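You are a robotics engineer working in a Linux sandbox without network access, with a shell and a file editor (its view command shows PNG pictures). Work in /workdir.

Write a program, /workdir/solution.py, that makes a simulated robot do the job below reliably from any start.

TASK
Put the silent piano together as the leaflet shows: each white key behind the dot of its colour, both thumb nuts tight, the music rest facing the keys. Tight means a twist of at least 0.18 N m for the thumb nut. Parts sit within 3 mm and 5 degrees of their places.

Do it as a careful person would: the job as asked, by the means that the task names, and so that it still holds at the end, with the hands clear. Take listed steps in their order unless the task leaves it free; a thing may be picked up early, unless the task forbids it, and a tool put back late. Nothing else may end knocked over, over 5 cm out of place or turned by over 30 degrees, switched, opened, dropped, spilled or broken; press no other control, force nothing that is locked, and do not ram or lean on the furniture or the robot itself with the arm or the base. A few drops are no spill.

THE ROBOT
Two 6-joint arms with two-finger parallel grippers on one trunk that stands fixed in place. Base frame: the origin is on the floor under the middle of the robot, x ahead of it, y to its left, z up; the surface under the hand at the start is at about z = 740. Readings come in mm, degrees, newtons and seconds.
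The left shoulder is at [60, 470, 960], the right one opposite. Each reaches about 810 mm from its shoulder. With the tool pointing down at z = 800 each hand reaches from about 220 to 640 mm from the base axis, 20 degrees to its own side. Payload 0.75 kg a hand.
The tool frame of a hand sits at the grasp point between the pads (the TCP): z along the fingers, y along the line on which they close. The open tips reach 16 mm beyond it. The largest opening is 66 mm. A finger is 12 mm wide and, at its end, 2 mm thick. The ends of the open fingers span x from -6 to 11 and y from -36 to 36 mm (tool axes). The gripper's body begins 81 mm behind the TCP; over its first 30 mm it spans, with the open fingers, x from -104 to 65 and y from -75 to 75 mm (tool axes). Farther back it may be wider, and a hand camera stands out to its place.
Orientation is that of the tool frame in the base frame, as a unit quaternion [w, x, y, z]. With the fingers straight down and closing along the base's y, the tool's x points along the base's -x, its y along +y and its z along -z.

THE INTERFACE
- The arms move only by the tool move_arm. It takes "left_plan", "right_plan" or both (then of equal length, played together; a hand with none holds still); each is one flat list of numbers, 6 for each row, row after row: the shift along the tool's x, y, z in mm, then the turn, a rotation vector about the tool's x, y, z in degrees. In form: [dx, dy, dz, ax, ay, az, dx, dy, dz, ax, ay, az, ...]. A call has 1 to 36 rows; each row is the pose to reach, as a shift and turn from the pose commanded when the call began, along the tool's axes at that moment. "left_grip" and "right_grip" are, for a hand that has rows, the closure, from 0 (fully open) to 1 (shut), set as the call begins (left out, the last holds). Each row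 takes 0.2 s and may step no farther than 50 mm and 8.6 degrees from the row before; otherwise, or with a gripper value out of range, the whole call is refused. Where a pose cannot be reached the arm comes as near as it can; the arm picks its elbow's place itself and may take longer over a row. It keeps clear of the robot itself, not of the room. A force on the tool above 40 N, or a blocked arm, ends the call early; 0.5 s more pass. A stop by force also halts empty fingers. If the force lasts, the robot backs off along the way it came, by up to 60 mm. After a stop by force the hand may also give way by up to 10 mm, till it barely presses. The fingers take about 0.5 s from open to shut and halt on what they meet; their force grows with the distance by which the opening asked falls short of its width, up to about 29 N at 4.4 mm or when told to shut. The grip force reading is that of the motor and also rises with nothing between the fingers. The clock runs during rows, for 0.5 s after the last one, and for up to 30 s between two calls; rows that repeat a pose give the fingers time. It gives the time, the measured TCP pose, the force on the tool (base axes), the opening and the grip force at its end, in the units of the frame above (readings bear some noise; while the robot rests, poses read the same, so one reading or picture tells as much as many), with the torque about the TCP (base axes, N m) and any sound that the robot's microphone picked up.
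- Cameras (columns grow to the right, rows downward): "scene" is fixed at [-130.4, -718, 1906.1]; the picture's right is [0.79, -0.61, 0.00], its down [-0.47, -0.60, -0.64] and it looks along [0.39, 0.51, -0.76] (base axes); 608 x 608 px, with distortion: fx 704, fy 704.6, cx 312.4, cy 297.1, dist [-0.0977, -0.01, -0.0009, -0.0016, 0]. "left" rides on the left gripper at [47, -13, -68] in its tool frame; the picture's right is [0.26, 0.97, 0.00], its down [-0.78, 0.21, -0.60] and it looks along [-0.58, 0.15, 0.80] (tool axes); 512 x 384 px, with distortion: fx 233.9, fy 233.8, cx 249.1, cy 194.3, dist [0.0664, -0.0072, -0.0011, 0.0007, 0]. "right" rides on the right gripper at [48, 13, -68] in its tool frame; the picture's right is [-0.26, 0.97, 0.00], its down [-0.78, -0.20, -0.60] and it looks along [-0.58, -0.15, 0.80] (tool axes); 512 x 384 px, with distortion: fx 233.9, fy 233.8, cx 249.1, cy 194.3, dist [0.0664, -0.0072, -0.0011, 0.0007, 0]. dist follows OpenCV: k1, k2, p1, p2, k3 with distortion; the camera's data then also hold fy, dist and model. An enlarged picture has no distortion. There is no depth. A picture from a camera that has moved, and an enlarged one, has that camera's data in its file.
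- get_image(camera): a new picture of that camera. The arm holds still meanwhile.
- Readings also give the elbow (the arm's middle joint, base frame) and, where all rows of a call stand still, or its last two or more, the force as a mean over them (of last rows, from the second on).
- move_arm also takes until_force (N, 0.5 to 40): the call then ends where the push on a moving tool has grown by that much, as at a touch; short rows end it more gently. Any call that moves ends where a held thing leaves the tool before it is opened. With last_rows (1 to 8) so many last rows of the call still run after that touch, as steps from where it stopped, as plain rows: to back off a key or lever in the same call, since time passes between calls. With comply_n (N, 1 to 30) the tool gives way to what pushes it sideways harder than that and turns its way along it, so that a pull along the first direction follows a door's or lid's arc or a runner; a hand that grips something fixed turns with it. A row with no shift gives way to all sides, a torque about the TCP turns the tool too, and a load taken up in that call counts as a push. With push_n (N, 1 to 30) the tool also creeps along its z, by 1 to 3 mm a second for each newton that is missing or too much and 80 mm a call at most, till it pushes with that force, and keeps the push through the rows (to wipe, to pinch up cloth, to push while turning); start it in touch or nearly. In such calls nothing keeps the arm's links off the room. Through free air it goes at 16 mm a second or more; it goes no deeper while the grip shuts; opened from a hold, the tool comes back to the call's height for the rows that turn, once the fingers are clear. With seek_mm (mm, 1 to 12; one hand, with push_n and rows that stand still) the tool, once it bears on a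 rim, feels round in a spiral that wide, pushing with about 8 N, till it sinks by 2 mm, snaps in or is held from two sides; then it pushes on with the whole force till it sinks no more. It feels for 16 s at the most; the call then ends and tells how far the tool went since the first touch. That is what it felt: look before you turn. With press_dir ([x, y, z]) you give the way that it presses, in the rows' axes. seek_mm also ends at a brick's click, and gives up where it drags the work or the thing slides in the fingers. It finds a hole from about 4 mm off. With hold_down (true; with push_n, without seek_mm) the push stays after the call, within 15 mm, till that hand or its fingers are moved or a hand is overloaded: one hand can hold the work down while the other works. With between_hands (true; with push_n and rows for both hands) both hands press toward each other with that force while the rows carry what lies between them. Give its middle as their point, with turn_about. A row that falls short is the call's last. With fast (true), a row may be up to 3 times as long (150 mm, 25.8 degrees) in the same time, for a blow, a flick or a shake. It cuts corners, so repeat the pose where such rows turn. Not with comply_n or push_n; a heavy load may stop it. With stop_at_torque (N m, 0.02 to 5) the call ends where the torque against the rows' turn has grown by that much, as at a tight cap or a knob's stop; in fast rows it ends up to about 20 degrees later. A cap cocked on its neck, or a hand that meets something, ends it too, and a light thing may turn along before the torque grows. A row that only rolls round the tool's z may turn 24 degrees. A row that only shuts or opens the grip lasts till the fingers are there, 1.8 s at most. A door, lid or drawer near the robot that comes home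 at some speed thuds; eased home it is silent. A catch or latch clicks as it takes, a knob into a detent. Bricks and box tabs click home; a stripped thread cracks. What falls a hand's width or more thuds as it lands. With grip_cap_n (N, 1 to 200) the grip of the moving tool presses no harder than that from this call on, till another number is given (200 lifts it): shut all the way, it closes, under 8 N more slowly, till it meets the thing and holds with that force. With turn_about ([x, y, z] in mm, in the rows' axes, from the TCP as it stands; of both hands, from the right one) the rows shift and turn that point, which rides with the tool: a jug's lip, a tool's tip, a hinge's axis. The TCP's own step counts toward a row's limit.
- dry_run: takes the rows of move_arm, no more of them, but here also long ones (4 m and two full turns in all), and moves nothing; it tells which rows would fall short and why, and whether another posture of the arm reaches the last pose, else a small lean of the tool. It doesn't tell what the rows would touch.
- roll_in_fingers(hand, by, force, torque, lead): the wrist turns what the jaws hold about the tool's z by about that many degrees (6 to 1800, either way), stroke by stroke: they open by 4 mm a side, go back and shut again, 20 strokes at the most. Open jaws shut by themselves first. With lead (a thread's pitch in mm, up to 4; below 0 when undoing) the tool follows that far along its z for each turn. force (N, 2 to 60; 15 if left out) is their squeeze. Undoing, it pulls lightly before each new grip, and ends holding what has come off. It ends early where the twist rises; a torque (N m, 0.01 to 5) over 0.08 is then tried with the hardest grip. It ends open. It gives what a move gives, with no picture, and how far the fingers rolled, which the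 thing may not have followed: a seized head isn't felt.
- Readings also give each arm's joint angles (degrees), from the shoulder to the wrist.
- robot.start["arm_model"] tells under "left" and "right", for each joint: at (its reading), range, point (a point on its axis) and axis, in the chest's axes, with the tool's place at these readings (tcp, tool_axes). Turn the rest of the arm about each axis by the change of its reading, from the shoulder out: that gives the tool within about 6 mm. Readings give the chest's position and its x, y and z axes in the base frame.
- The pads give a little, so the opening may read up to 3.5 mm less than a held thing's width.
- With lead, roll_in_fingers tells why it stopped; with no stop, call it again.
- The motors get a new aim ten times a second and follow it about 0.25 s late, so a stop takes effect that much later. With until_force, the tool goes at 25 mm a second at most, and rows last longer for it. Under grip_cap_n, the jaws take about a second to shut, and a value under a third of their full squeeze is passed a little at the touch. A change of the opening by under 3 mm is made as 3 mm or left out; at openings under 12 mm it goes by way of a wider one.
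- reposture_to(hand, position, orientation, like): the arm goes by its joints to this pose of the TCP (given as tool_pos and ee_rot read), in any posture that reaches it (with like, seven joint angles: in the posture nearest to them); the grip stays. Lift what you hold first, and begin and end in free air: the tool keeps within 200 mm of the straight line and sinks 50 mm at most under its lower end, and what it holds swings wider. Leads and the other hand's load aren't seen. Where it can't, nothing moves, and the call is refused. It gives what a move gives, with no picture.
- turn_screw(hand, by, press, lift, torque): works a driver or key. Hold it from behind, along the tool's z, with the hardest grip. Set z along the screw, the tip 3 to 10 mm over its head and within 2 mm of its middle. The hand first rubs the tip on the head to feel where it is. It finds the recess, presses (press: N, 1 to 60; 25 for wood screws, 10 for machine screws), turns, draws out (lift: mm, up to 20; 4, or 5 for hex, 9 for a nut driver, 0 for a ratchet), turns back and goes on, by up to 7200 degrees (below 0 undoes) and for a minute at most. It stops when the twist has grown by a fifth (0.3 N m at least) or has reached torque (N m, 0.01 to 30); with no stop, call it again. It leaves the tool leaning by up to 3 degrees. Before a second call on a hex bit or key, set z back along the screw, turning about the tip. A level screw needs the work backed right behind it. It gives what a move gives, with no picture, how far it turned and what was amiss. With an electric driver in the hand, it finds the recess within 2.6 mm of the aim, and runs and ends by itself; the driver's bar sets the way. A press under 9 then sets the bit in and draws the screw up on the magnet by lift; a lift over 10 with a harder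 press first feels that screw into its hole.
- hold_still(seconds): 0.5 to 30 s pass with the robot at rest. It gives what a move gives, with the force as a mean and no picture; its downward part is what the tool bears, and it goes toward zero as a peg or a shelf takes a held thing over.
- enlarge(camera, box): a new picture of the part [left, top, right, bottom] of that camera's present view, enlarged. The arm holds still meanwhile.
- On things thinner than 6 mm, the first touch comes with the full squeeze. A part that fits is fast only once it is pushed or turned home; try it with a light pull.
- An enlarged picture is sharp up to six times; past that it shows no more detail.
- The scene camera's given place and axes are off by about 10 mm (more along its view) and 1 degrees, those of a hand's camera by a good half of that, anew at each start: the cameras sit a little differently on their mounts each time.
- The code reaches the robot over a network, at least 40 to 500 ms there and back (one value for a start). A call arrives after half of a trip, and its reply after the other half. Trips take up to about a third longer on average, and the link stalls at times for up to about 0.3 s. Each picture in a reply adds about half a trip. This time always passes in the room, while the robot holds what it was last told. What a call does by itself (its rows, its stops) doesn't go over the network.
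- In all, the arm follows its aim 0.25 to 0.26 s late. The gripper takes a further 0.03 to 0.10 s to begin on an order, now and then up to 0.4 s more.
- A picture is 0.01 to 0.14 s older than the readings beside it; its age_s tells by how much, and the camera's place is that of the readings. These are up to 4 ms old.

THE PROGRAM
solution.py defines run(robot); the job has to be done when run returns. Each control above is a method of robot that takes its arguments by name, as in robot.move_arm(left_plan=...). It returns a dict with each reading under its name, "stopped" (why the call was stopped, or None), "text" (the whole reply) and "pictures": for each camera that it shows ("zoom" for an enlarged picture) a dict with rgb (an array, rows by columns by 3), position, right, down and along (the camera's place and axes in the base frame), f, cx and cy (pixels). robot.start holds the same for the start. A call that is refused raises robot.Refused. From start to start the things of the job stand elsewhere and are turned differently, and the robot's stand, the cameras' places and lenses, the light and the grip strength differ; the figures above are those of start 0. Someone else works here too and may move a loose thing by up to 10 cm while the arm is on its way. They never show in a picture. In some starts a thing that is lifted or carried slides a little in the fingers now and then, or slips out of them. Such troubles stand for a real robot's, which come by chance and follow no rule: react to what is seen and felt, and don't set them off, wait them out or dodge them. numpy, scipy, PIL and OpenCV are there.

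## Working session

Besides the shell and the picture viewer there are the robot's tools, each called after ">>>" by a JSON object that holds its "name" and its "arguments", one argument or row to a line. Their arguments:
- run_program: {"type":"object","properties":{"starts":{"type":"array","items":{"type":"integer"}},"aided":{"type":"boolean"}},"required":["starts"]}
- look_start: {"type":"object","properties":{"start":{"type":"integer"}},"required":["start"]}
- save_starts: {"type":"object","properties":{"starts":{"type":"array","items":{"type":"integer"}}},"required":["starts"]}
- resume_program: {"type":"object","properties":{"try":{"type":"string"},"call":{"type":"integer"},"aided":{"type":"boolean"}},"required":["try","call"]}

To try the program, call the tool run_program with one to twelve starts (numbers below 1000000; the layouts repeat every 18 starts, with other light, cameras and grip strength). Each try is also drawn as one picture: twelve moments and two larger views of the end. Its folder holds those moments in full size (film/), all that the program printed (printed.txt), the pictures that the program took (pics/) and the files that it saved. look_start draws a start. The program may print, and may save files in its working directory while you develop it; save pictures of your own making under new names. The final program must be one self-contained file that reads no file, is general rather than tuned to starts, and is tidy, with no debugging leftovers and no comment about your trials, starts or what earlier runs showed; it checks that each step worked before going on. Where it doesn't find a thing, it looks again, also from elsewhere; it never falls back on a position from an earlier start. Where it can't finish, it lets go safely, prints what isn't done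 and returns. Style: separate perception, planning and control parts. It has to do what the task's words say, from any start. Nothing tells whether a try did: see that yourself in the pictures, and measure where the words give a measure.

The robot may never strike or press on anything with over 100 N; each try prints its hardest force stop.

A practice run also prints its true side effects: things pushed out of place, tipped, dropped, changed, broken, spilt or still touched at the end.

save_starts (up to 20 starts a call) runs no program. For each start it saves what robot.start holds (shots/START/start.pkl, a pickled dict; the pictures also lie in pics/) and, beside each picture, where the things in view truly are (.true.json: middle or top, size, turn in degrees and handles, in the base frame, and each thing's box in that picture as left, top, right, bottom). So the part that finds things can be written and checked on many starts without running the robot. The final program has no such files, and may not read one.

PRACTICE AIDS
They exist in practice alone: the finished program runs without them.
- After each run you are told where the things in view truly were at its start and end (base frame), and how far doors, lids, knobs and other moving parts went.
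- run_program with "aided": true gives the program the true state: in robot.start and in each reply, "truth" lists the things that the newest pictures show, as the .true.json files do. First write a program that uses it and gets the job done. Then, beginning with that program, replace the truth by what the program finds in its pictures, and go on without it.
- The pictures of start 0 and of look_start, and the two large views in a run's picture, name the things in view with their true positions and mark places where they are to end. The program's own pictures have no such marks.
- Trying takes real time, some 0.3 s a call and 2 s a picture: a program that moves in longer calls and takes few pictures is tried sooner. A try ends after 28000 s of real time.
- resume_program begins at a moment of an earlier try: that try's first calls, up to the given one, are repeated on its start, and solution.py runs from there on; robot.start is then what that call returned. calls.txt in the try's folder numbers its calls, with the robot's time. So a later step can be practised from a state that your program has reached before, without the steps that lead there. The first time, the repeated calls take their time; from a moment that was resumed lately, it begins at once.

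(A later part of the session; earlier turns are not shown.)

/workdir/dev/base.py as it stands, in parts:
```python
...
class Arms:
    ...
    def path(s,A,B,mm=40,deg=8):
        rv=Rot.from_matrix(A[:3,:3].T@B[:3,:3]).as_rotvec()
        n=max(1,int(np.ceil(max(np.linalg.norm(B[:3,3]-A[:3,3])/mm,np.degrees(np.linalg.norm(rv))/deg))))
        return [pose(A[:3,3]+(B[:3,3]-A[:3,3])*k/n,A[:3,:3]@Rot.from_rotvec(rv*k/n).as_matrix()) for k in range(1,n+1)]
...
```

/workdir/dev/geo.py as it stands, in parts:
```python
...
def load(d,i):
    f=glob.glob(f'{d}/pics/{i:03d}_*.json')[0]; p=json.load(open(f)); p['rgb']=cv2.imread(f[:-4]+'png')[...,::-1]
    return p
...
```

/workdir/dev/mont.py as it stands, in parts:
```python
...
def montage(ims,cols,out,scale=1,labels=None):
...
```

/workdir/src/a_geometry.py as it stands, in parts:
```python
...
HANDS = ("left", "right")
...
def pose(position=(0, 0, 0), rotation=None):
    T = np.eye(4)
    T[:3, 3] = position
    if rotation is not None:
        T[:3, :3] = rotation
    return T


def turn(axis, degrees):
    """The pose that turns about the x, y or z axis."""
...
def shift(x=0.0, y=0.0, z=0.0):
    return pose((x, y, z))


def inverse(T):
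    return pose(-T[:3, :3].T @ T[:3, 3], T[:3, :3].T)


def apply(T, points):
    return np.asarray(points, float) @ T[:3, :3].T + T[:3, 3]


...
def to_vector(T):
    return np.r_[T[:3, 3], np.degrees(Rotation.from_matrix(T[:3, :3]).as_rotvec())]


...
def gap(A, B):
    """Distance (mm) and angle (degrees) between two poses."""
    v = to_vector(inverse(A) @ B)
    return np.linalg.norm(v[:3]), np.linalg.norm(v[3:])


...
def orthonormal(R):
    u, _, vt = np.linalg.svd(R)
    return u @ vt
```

View /workdir/tmp/a.png

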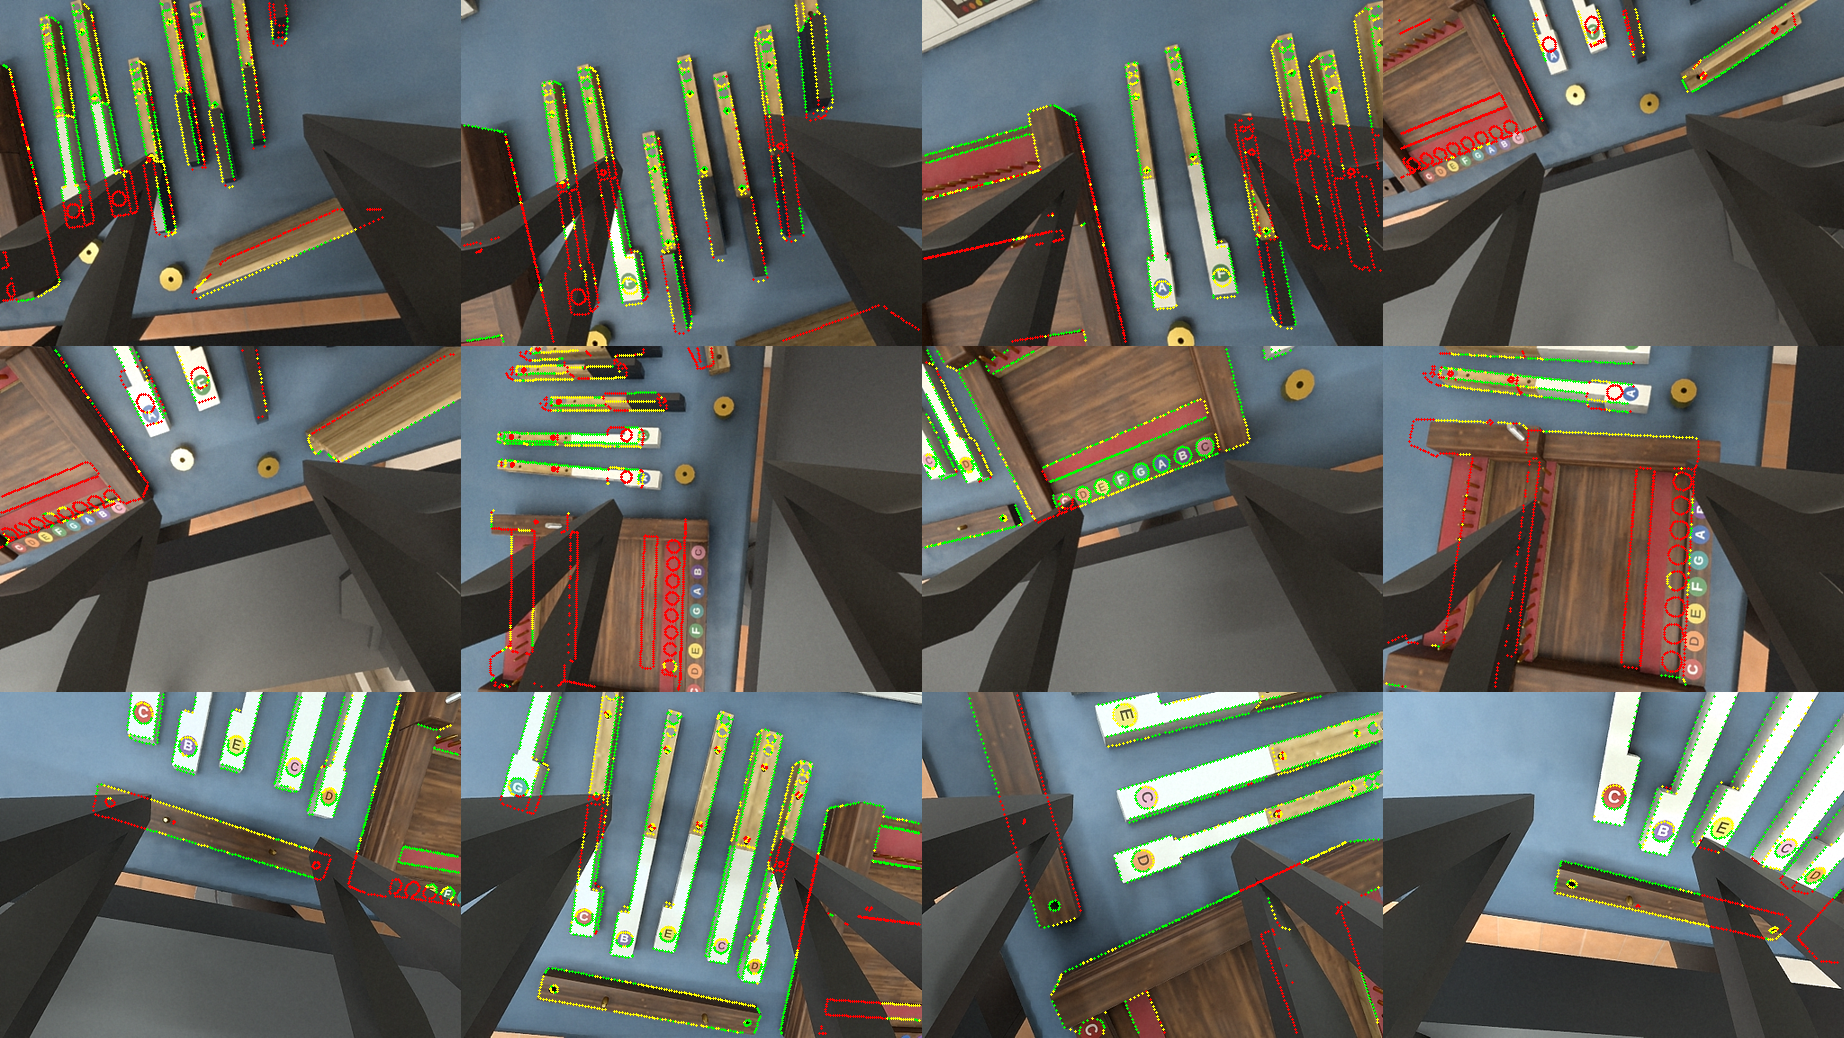

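```bash
cd /workdir; python3 - <<'EOF'
import cv2,numpy as np,sys
sys.path.insert(0,'dev'); from mont import montage
ims=[]
for i in (8,12,15,9,13,16):
    im=cv2.imread(f'runs/005_start3/pics/{i:03d}_zoom.png'); im=(255*(im/255.)**.6).astype(np.uint8); ims.append(im)
montage(ims,3,'tmp/a.png',1.2,[8,12,15,9,13,16])
EOF
cat runs/005_start3/pics/009_zoom.json
```

```text
{"position": [451.0, -484.8, 1036.2], "right": [-0.3157, -0.9447, -0.0878], "down": [-0.8947, 0.2656, 0.3592], "along": [-0.3159, 0.192, -0.9292], "f": 549.8, "cx": 231.5, "cy": 241.7, "age_s": 0.036}
```

View /workdir/tmp/a.png

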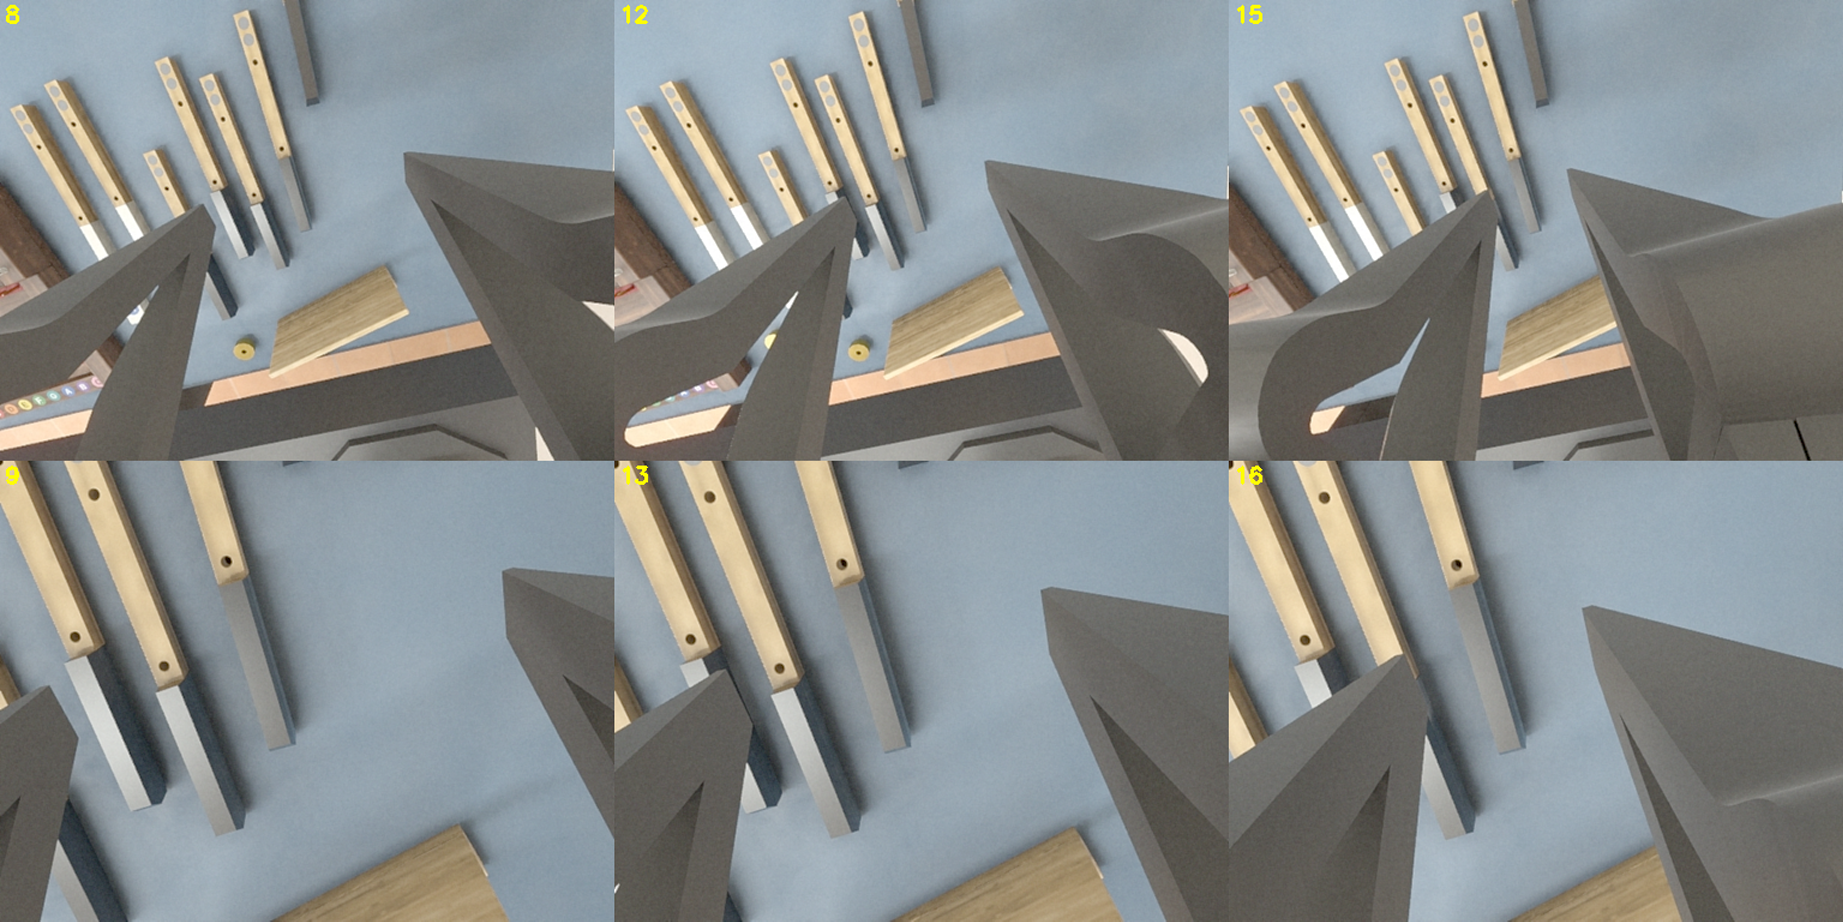

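```bash
cd /workdir; cat > dev/kin0.py <<'EOF'
class Chain:
    LOW=np.array([-175,-104,12,-175,-105,-175.]); HIGH=np.array([175,70,178,175,126,175.])
    def __init__(s,hand):
        s.sg=-1 if hand=='left' else 1; s.sh=np.array([60,-470.*s.sg,960]); s.L=199.7
    def frames(s,q):
        A=pose(s.sh)@turn('z',s.sg*q[0]); B=A@turn('y',q[1]); C=B@shift(60,0,300)@turn('y',q[2]); D=C@shift(0,0,300)@turn('z',s.sg*q[3]); E=D@turn('y',q[4]); F=E@turn('z',s.sg*q[5])
        return [A,B,C,D,E,F,F@shift(0,0,s.L)]
    def fk(s,q): return s.frames(q)[-1]
    def ik(s,T):
        w=T[:3,3]-s.L*T[:3,2]-s.sh; r=np.hypot(w[0],w[1]); d=np.hypot(r,w[2]); a=np.hypot(60,300); off=np.degrees(np.arctan2(60,300))
        if d>=a+300: return None
        bend=np.degrees(np.arccos((d*d-a*a-300**2)/(2*a*300))); up=np.degrees(np.arctan2(r,w[2])-np.arccos((a*a+d*d-300**2)/(2*a*d)))
        q1=np.degrees(np.arctan2(w[1],w[0])); R=(turn('z',q1)@turn('y',up+bend))[:3,:3].T@T[:3,:3]
        return np.array([s.sg*q1,up-off,bend+off,s.sg*np.degrees(np.arctan2(R[1,2],R[0,2])),np.degrees(np.arccos(R[2,2])),s.sg*np.degrees(np.arctan2(R[2,1],-R[2,0]))])
def htool(p,yaw=0,tilt=0,roll=0):
    return pose(p)@turn('z',yaw)@turn('x',roll)@turn('y',-tilt)@turn('x',180)
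def read(r,h):
    q=r[h+'_ee_rot']; return pose(r[h+'_tool_pos'],Rotation.from_quat([q[1],q[2],q[3],q[0]]).as_matrix())
def joints(r,h): return np.delete(r[h+'_joint angles'],2)
EOF
cat > dev/base2.py <<'EOF'
import pickle,time
FULL=[0,0,512,384]
class Arms:
    def __init__(s,robot):
        s.r=robot; s.last=robot.start; s.ch={h:Chain(h) for h in HANDS}; s.cmd={h:read(robot.start,h) for h in HANDS}; s.log=[]
    def keep(s,h,kind='move'):
        s.log.append((kind,h,s.cmd[h],{k:v for k,v in s.last.items() if k not in('pictures',)}))
        if s.last['stopped'] or 'reach' in s.last['text']: print('STOPPED',s.last['stopped'],[t for t in s.last['text'].split('\n') if 'reach' in t])
    def anchor(s,h,T):
        x,y,z,w=Rotation.from_matrix(T[:3,:3]).as_quat(); q=s.ch[h].ik(T)
        s.last=s.r.reposture_to(hand=h,position=T[:3,3].tolist(),orientation=[w,x,y,z],like=np.insert(q,2,0).tolist()); s.cmd[h]=T; s.keep(h,'anchor')
    def play(s,h,Ts,**kw):
        for i in range(0,len(Ts),18):
            c=Ts[i:i+18]
            s.last=s.r.move_arm(**{h+'_plan':[float(v) for T in c for v in to_vector(inverse(s.cmd[h])@T)]},**kw); s.cmd[h]=c[-1]; s.keep(h)
    def go(s,h,T,hold=1,**kw):
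        ch=s.ch[h]; a,b=ch.ik(s.cmd[h]),ch.ik(T)
        for n in range(1,200):
            Ts=[ch.fk(a+(b-a)*k/n) for k in range(n+1)]
            if all(gap(A,B)[0]<45 and gap(A,B)[1]<8.3 for A,B in zip(Ts,Ts[1:])): break
        s.play(h,Ts[1:]+[T]*hold,**kw)
    def pic(s,cam,box=FULL,tag=None):
        r=s.r.enlarge(camera=cam,box=[float(b) for b in box]); p=r['pictures']['zoom']
        s.log.append(('pic',cam,tag,p,{k:v for k,v in s.last.items() if k not in('pictures',)},r.get('truth'))); return p
    def save(s): pickle.dump((s.log,dict(s.r.start)),open('log.pkl','wb'))
def run(robot):
    a=Arms(robot); t0=time.time()
    try: main(a)
    finally: a.save(); print('real',time.time()-t0)
EOF
cat > dev/e4.py <<'EOF'
def main(a):
    bed=np.array([t['centre'] for t in a.r.start['truth'] if t['name']=='key bed'][0]); rng=np.random.default_rng(1)
    park={h:htool([330,-380*a.ch[h].sg,1000],0,15) for h in HANDS}
    for h in HANDS: a.anchor(h,park[h])
    for h in HANDS:
        ch=a.ch[h]; M=None
        for g in (0,.35,.7,.9):
            a.play(h,[a.cmd[h]]*3,**{h+'_grip':g}); a.pic(h,[100,60,412,294],('fing',g))
        a.play(h,[a.cmd[h]]*3,**{h+'_grip':0})
        p=a.log[-2][3]; M=inverse(read(a.last,h))@pose(p['position'],orthonormal(np.array([p['right'],p['down'],p['along']]).T))
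        Ts=[]
        while len(Ts)<20:
            T=htool([bed[0]+rng.uniform(-150,60),bed[1]-ch.sg*rng.uniform(-30,330),rng.uniform(870,980)],rng.uniform(-180,180) if len(Ts)%2 else rng.uniform(-40,40),rng.uniform(-10,35),rng.uniform(-15,15)); q=ch.ik(T)
            if q is None or q[2]<28 or q[4]<20 or q[4]>120 or abs(q[5])>168 or abs(q[3])>100: continue
            c=apply(inverse(T@M),bed); u=c[:2]/c[2]
            if abs(u[0])<.55 and -.6<u[1]<.1: Ts.append((q[5],T))
        for k,(_,T) in enumerate(sorted(Ts,key=lambda t:t[0])):
            if k==0: a.anchor(h,shift(0,0,30)@T if ch.ik(shift(0,0,30)@T) is not None else T)
            a.go(h,T); a.pic(h,FULL,('cal',k))
        a.anchor(h,park[h])
    # gripper from the side
    a.anchor('right',htool([380,-30,900],0,0)); a.anchor('left',htool([330,300,1060],-90,60,0)@turn('z',0))
    a.anchor('left',htool([380,250,1000],90,-55,0)); a.pic('left',FULL,'grip')
    a.anchor('right',htool([380,-30,900],-90,0)); a.pic('left',FULL,'grip')
EOF
cat src/a_geometry.py dev/kin0.py dev/base2.py dev/e4.py > solution.py; python3 - <<'EOF'
exec(open('/workdir/src/a_geometry.py').read()); exec(open('/workdir/dev/kin0.py').read())
import pickle
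for s in range(3):
  d=pickle.load(open(f'/workdir/shots/{s}/start.pkl','rb'))
  for h in HANDS:
    c=Chain(h); m=d['arm_model'][h]; q=np.delete(m['at'],2); T=c.fk(q); print((T[:3,3]-m['tcp']-[0,0,960]).round(2),np.abs(T[:3,:3]-np.array(m['tool_axes']).T).max().round(4),(c.ik(T)-q).round(3),c.ik(htool([380,250,1000],90,-55,0)),c.ik(htool([330,300,1060],-90,60,0)))
EOF
```

```text
[ 0.32 -0.19  0.09] 0.0008 [ 0.  0. -0. -0.  0.  0.] [   9.99838555    0.43911804  118.46162831   61.75298616   66.31456871
 -109.70059723] [ -0.62498158 -13.30839986 123.98035658  61.4510824   80.34760953
  71.62180611]
[ 0.05  0.38 -0.24] 0.0009 [ 0.  0. -0.  0.  0.  0.] None None
[ 0.2  -0.3  -0.22] 0.0007 [ 0. -0.  0. -0. -0.  0.] [   9.99838555    0.43911804  118.46162831   61.75298616   66.31456871
 -109.70059723] [ -0.62498158 -13.30839986 123.98035658  61.4510824   80.34760953
  71.62180611]
[ 0.3   0.24 -0.01] 0.0008 [-0. -0.  0.  0. -0. -0.] None None
[ 0.16 -0.4  -0.01] 0.0009 [ 0. -0.  0.  0.  0.  0.] [   9.99838555    0.43911804  118.46162831   61.75298616   66.31456871
 -109.70059723] [ -0.62498158 -13.30839986 123.98035658  61.4510824   80.34760953
  71.62180611]
[ 0.22  0.37 -0.07] 0.0008 [ 0.  0. -0.  0.  0.  0.] None None
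```

```bash
cd /workdir && ls -la . src dev tmp runs | head -100 && cat src/a_geometry.py
```

```text
.:
total 44
drwxr-xr-x  9 agent agent 4096 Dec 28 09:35 .
drwxr-xr-x 22 root  root  4096 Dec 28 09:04 ..
drwxr-xr-x  2 agent agent 4096 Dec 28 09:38 dev
drwxr-xr-x  2 agent agent 4096 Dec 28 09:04 pics
drwxr-xr-x  7 agent agent 4096 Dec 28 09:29 runs
drwxr-xr-x 20 agent agent 4096 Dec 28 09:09 shots
-rw-r--r--  1 agent agent 6708 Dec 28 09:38 solution.py
drwxr-xr-x  2 agent agent 4096 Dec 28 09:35 src
drwxr-xr-x  3 agent agent 4096 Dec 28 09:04 start0
drwxr-xr-x  2 agent agent 4096 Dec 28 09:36 tmp

dev:
total 60
drwxr-xr-x 2 agent agent 4096 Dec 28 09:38 .
drwxr-xr-x 9 agent agent 4096 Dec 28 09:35 ..
-rw-r--r-- 1 agent agent 2882 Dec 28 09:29 base.py
-rw-r--r-- 1 agent agent 1697 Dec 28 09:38 base2.py
-rw-r--r-- 1 agent agent  748 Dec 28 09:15 e1.py
-rw-r--r-- 1 agent agent 3040 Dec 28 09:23 e2.py
-rw-r--r-- 1 agent agent 1281 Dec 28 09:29 e3.py
-rw-r--r-- 1 agent agent 1584 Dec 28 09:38 e4.py
-rw-r--r-- 1 agent agent 3738 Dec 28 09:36 geo.py
-rw-r--r-- 1 agent agent 1381 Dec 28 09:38 kin0.py
-rw-r--r-- 1 agent agent 5836 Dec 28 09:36 model0.py
-rw-r--r-- 1 agent agent  817 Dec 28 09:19 mont.py
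-rw-r--r-- 1 agent agent  407 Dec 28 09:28 show.py
-rw-r--r-- 1 agent agent 1404 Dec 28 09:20 vis0.py

runs:
total 28
drwxr-xr-x 7 agent agent 4096 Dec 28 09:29 .
drwxr-xr-x 9 agent agent 4096 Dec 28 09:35 ..
drwxr-xr-x 3 agent agent 4096 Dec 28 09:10 002_start1
drwxr-xr-x 4 agent agent 4096 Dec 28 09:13 003_start0
drwxr-xr-x 4 agent agent 4096 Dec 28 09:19 004_start3
drwxr-xr-x 4 agent agent 4096 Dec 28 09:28 005_start3
drwxr-xr-x 4 agent agent 4096 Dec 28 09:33 006_start3

src:
total 24
drwxr-xr-x 2 agent agent 4096 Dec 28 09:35 .
drwxr-xr-x 9 agent agent 4096 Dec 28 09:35 ..
-rw-r--r-- 1 agent agent 2046 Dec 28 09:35 a_geometry.py
-rw-r--r-- 1 agent agent 8423 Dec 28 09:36 c_fit.py

tmp:
total 307548
drwxr-xr-x 2 agent agent      4096 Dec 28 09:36 .
drwxr-xr-x 9 agent agent      4096 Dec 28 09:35 ..
-rw-r--r-- 1 agent agent 299848218 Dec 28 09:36 J.pkl
-rw-r--r-- 1 agent agent      1245 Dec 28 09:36 P.pkl
-rw-r--r-- 1 agent agent   2363525 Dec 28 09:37 a.png
-rw-r--r-- 1 agent agent   3141123 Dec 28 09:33 b.png
-rw-r--r-- 1 agent agent      1106 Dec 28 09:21 ba.pkl
-rw-r--r-- 1 agent agent   3161835 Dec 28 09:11 sc0.png
-rw-r--r-- 1 agent agent   3284254 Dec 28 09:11 sc1.png
-rw-r--r-- 1 agent agent   3077412 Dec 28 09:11 sc2.png
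-rw-r--r-- 1 agent agent       759 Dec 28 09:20 t1.py
-rw-r--r-- 1 agent agent      4019 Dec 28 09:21 t2.py
-rw-r--r-- 1 agent agent      1810 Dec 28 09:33 t3.py
-rw-r--r-- 1 agent agent       370 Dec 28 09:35 t4.py
-rw-r--r-- 1 agent agent       654 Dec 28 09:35 t5.py
-rw-r--r-- 1 agent agent      2699 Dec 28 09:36 t6.py
import cv2
import numpy as np
from scipy.optimize import least_squares, linear_sum_assignment
from scipy.spatial.transform import Rotation

HANDS = ("left", "right")
UP = np.array([0.0, 0.0, 1.0])


# ======================================================================
# Geometry.  Lengths are in mm; poses are 4 x 4 matrices.
# ======================================================================

def pose(position=(0, 0, 0), rotation=None):
    T = np.eye(4)
    T[:3, 3] = position
    if rotation is not None:
        T[:3, :3] = rotation
    return T


def turn(axis, degrees):
    """The pose that turns about the x, y or z axis."""
    c, s = np.cos(np.radians(degrees)), np.sin(np.radians(degrees))
    i, j = {"x": (1, 2), "y": (2, 0), "z": (0, 1)}[axis]
    T = np.eye(4)
    T[i, i], T[i, j], T[j, i], T[j, j] = c, -s, s, c
    return T


def shift(x=0.0, y=0.0, z=0.0):
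    return pose((x, y, z))


def inverse(T):
    return pose(-T[:3, :3].T @ T[:3, 3], T[:3, :3].T)


def apply(T, points):
    return np.asarray(points, float) @ T[:3, :3].T + T[:3, 3]


def from_vector(v):
    """The pose of a shift (mm) and a rotation vector (degrees)."""
    return pose(v[:3], Rotation.from_rotvec(np.radians(v[3:])).as_matrix())


def to_vector(T):
    return np.r_[T[:3, 3], np.degrees(Rotation.from_matrix(T[:3, :3]).as_rotvec())]


def between(A, B, fraction):
    """The pose that far along the straight way from A to B."""
    return A @ from_vector(to_vector(inverse(A) @ B) * fraction)


def gap(A, B):
    """Distance (mm) and angle (degrees) between two poses."""
    v = to_vector(inverse(A) @ B)
    return np.linalg.norm(v[:3]), np.linalg.norm(v[3:])


def yaw_of(T):
    return np.degrees(np.arctan2(T[1, 0], T[0, 0]))


def lean_of(T):
    return np.degrees(np.arccos(np.clip(T[2, 2], -1, 1)))


def wrap(degrees):
    return (degrees + 180.0) % 360.0 - 180.0


def unit(v):
    return v / np.maximum(np.linalg.norm(v, axis=-1, keepdims=True), 1e-9)


def orthonormal(R):
    u, _, vt = np.linalg.svd(R)
    return u @ vt
```

```bash
cd /workdir && cat dev/kin0.py dev/base2.py dev/e4.py
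```

```text
class Chain:
    LOW=np.array([-175,-104,12,-175,-105,-175.]); HIGH=np.array([175,70,178,175,126,175.])
    def __init__(s,hand):
        s.sg=-1 if hand=='left' else 1; s.sh=np.array([60,-470.*s.sg,960]); s.L=199.7
    def frames(s,q):
        A=pose(s.sh)@turn('z',s.sg*q[0]); B=A@turn('y',q[1]); C=B@shift(60,0,300)@turn('y',q[2]); D=C@shift(0,0,300)@turn('z',s.sg*q[3]); E=D@turn('y',q[4]); F=E@turn('z',s.sg*q[5])
        return [A,B,C,D,E,F,F@shift(0,0,s.L)]
    def fk(s,q): return s.frames(q)[-1]
    def ik(s,T):
        w=T[:3,3]-s.L*T[:3,2]-s.sh; r=np.hypot(w[0],w[1]); d=np.hypot(r,w[2]); a=np.hypot(60,300); off=np.degrees(np.arctan2(60,300))
        if d>=a+300: return None
        bend=np.degrees(np.arccos((d*d-a*a-300**2)/(2*a*300))); up=np.degrees(np.arctan2(r,w[2])-np.arccos((a*a+d*d-300**2)/(2*a*d)))
        q1=np.degrees(np.arctan2(w[1],w[0])); R=(turn('z',q1)@turn('y',up+bend))[:3,:3].T@T[:3,:3]
        return np.array([s.sg*q1,up-off,bend+off,s.sg*np.degrees(np.arctan2(R[1,2],R[0,2])),np.degrees(np.arccos(R[2,2])),s.sg*np.degrees(np.arctan2(R[2,1],-R[2,0]))])
def htool(p,yaw=0,tilt=0,roll=0):
    return pose(p)@turn('z',yaw)@turn('x',roll)@turn('y',-tilt)@turn('x',180)
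def read(r,h):
    q=r[h+'_ee_rot']; return pose(r[h+'_tool_pos'],Rotation.from_quat([q[1],q[2],q[3],q[0]]).as_matrix())
def joints(r,h): return np.delete(r[h+'_joint angles'],2)
import pickle,time
FULL=[0,0,512,384]
class Arms:
    def __init__(s,robot):
        s.r=robot; s.last=robot.start; s.ch={h:Chain(h) for h in HANDS}; s.cmd={h:read(robot.start,h) for h in HANDS}; s.log=[]
    def keep(s,h,kind='move'):
        s.log.append((kind,h,s.cmd[h],{k:v for k,v in s.last.items() if k not in('pictures',)}))
        if s.last['stopped'] or 'reach' in s.last['text']: print('STOPPED',s.last['stopped'],[t for t in s.last['text'].split('\n') if 'reach' in t])
    def anchor(s,h,T):
        x,y,z,w=Rotation.from_matrix(T[:3,:3]).as_quat(); q=s.ch[h].ik(T)
        s.last=s.r.reposture_to(hand=h,position=T[:3,3].tolist(),orientation=[w,x,y,z],like=np.insert(q,2,0).tolist()); s.cmd[h]=T; s.keep(h,'anchor')
    def play(s,h,Ts,**kw):
        for i in range(0,len(Ts),18):
            c=Ts[i:i+18]
            s.last=s.r.move_arm(**{h+'_plan':[float(v) for T in c for v in to_vector(inverse(s.cmd[h])@T)]},**kw); s.cmd[h]=c[-1]; s.keep(h)
    def go(s,h,T,hold=1,**kw):
        ch=s.ch[h]; a,b=ch.ik(s.cmd[h]),ch.ik(T)
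        for n in range(1,200):
            Ts=[ch.fk(a+(b-a)*k/n) for k in range(n+1)]
            if all(gap(A,B)[0]<45 and gap(A,B)[1]<8.3 for A,B in zip(Ts,Ts[1:])): break
        s.play(h,Ts[1:]+[T]*hold,**kw)
    def pic(s,cam,box=FULL,tag=None):
        r=s.r.enlarge(camera=cam,box=[float(b) for b in box]); p=r['pictures']['zoom']
        s.log.append(('pic',cam,tag,p,{k:v for k,v in s.last.items() if k not in('pictures',)},r.get('truth'))); return p
    def save(s): pickle.dump((s.log,dict(s.r.start)),open('log.pkl','wb'))
def run(robot):
    a=Arms(robot); t0=time.time()
    try: main(a)
    finally: a.save(); print('real',time.time()-t0)
def main(a):
    bed=np.array([t['centre'] for t in a.r.start['truth'] if t['name']=='key bed'][0]); rng=np.random.default_rng(1)
    park={h:htool([330,-380*a.ch[h].sg,1000],0,15) for h in HANDS}
    for h in HANDS: a.anchor(h,park[h])
    for h in HANDS:
        ch=a.ch[h]; M=None
        for g in (0,.35,.7,.9):
            a.play(h,[a.cmd[h]]*3,**{h+'_grip':g}); a.pic(h,[100,60,412,294],('fing',g))
        a.play(h,[a.cmd[h]]*3,**{h+'_grip':0})
        p=a.log[-2][3]; M=inverse(read(a.last,h))@pose(p['position'],orthonormal(np.array([p['right'],p['down'],p['along']]).T))
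        Ts=[]
        while len(Ts)<20:
            T=htool([bed[0]+rng.uniform(-150,60),bed[1]-ch.sg*rng.uniform(-30,330),rng.uniform(870,980)],rng.uniform(-180,180) if len(Ts)%2 else rng.uniform(-40,40),rng.uniform(-10,35),rng.uniform(-15,15)); q=ch.ik(T)
            if q is None or q[2]<28 or q[4]<20 or q[4]>120 or abs(q[5])>168 or abs(q[3])>100: continue
            c=apply(inverse(T@M),bed); u=c[:2]/c[2]
            if abs(u[0])<.55 and -.6<u[1]<.1: Ts.append((q[5],T))
        for k,(_,T) in enumerate(sorted(Ts,key=lambda t:t[0])):
            if k==0: a.anchor(h,shift(0,0,30)@T if ch.ik(shift(0,0,30)@T) is not None else T)
            a.go(h,T); a.pic(h,FULL,('cal',k))
        a.anchor(h,park[h])
    # gripper from the side
    a.anchor('right',htool([380,-30,900],0,0)); a.anchor('left',htool([330,300,1060],-90,60,0)@turn('z',0))
    a.anchor('left',htool([380,250,1000],90,-55,0)); a.pic('left',FULL,'grip')
    a.anchor('right',htool([380,-30,900],-90,0)); a.pic('left',FULL,'grip')
```

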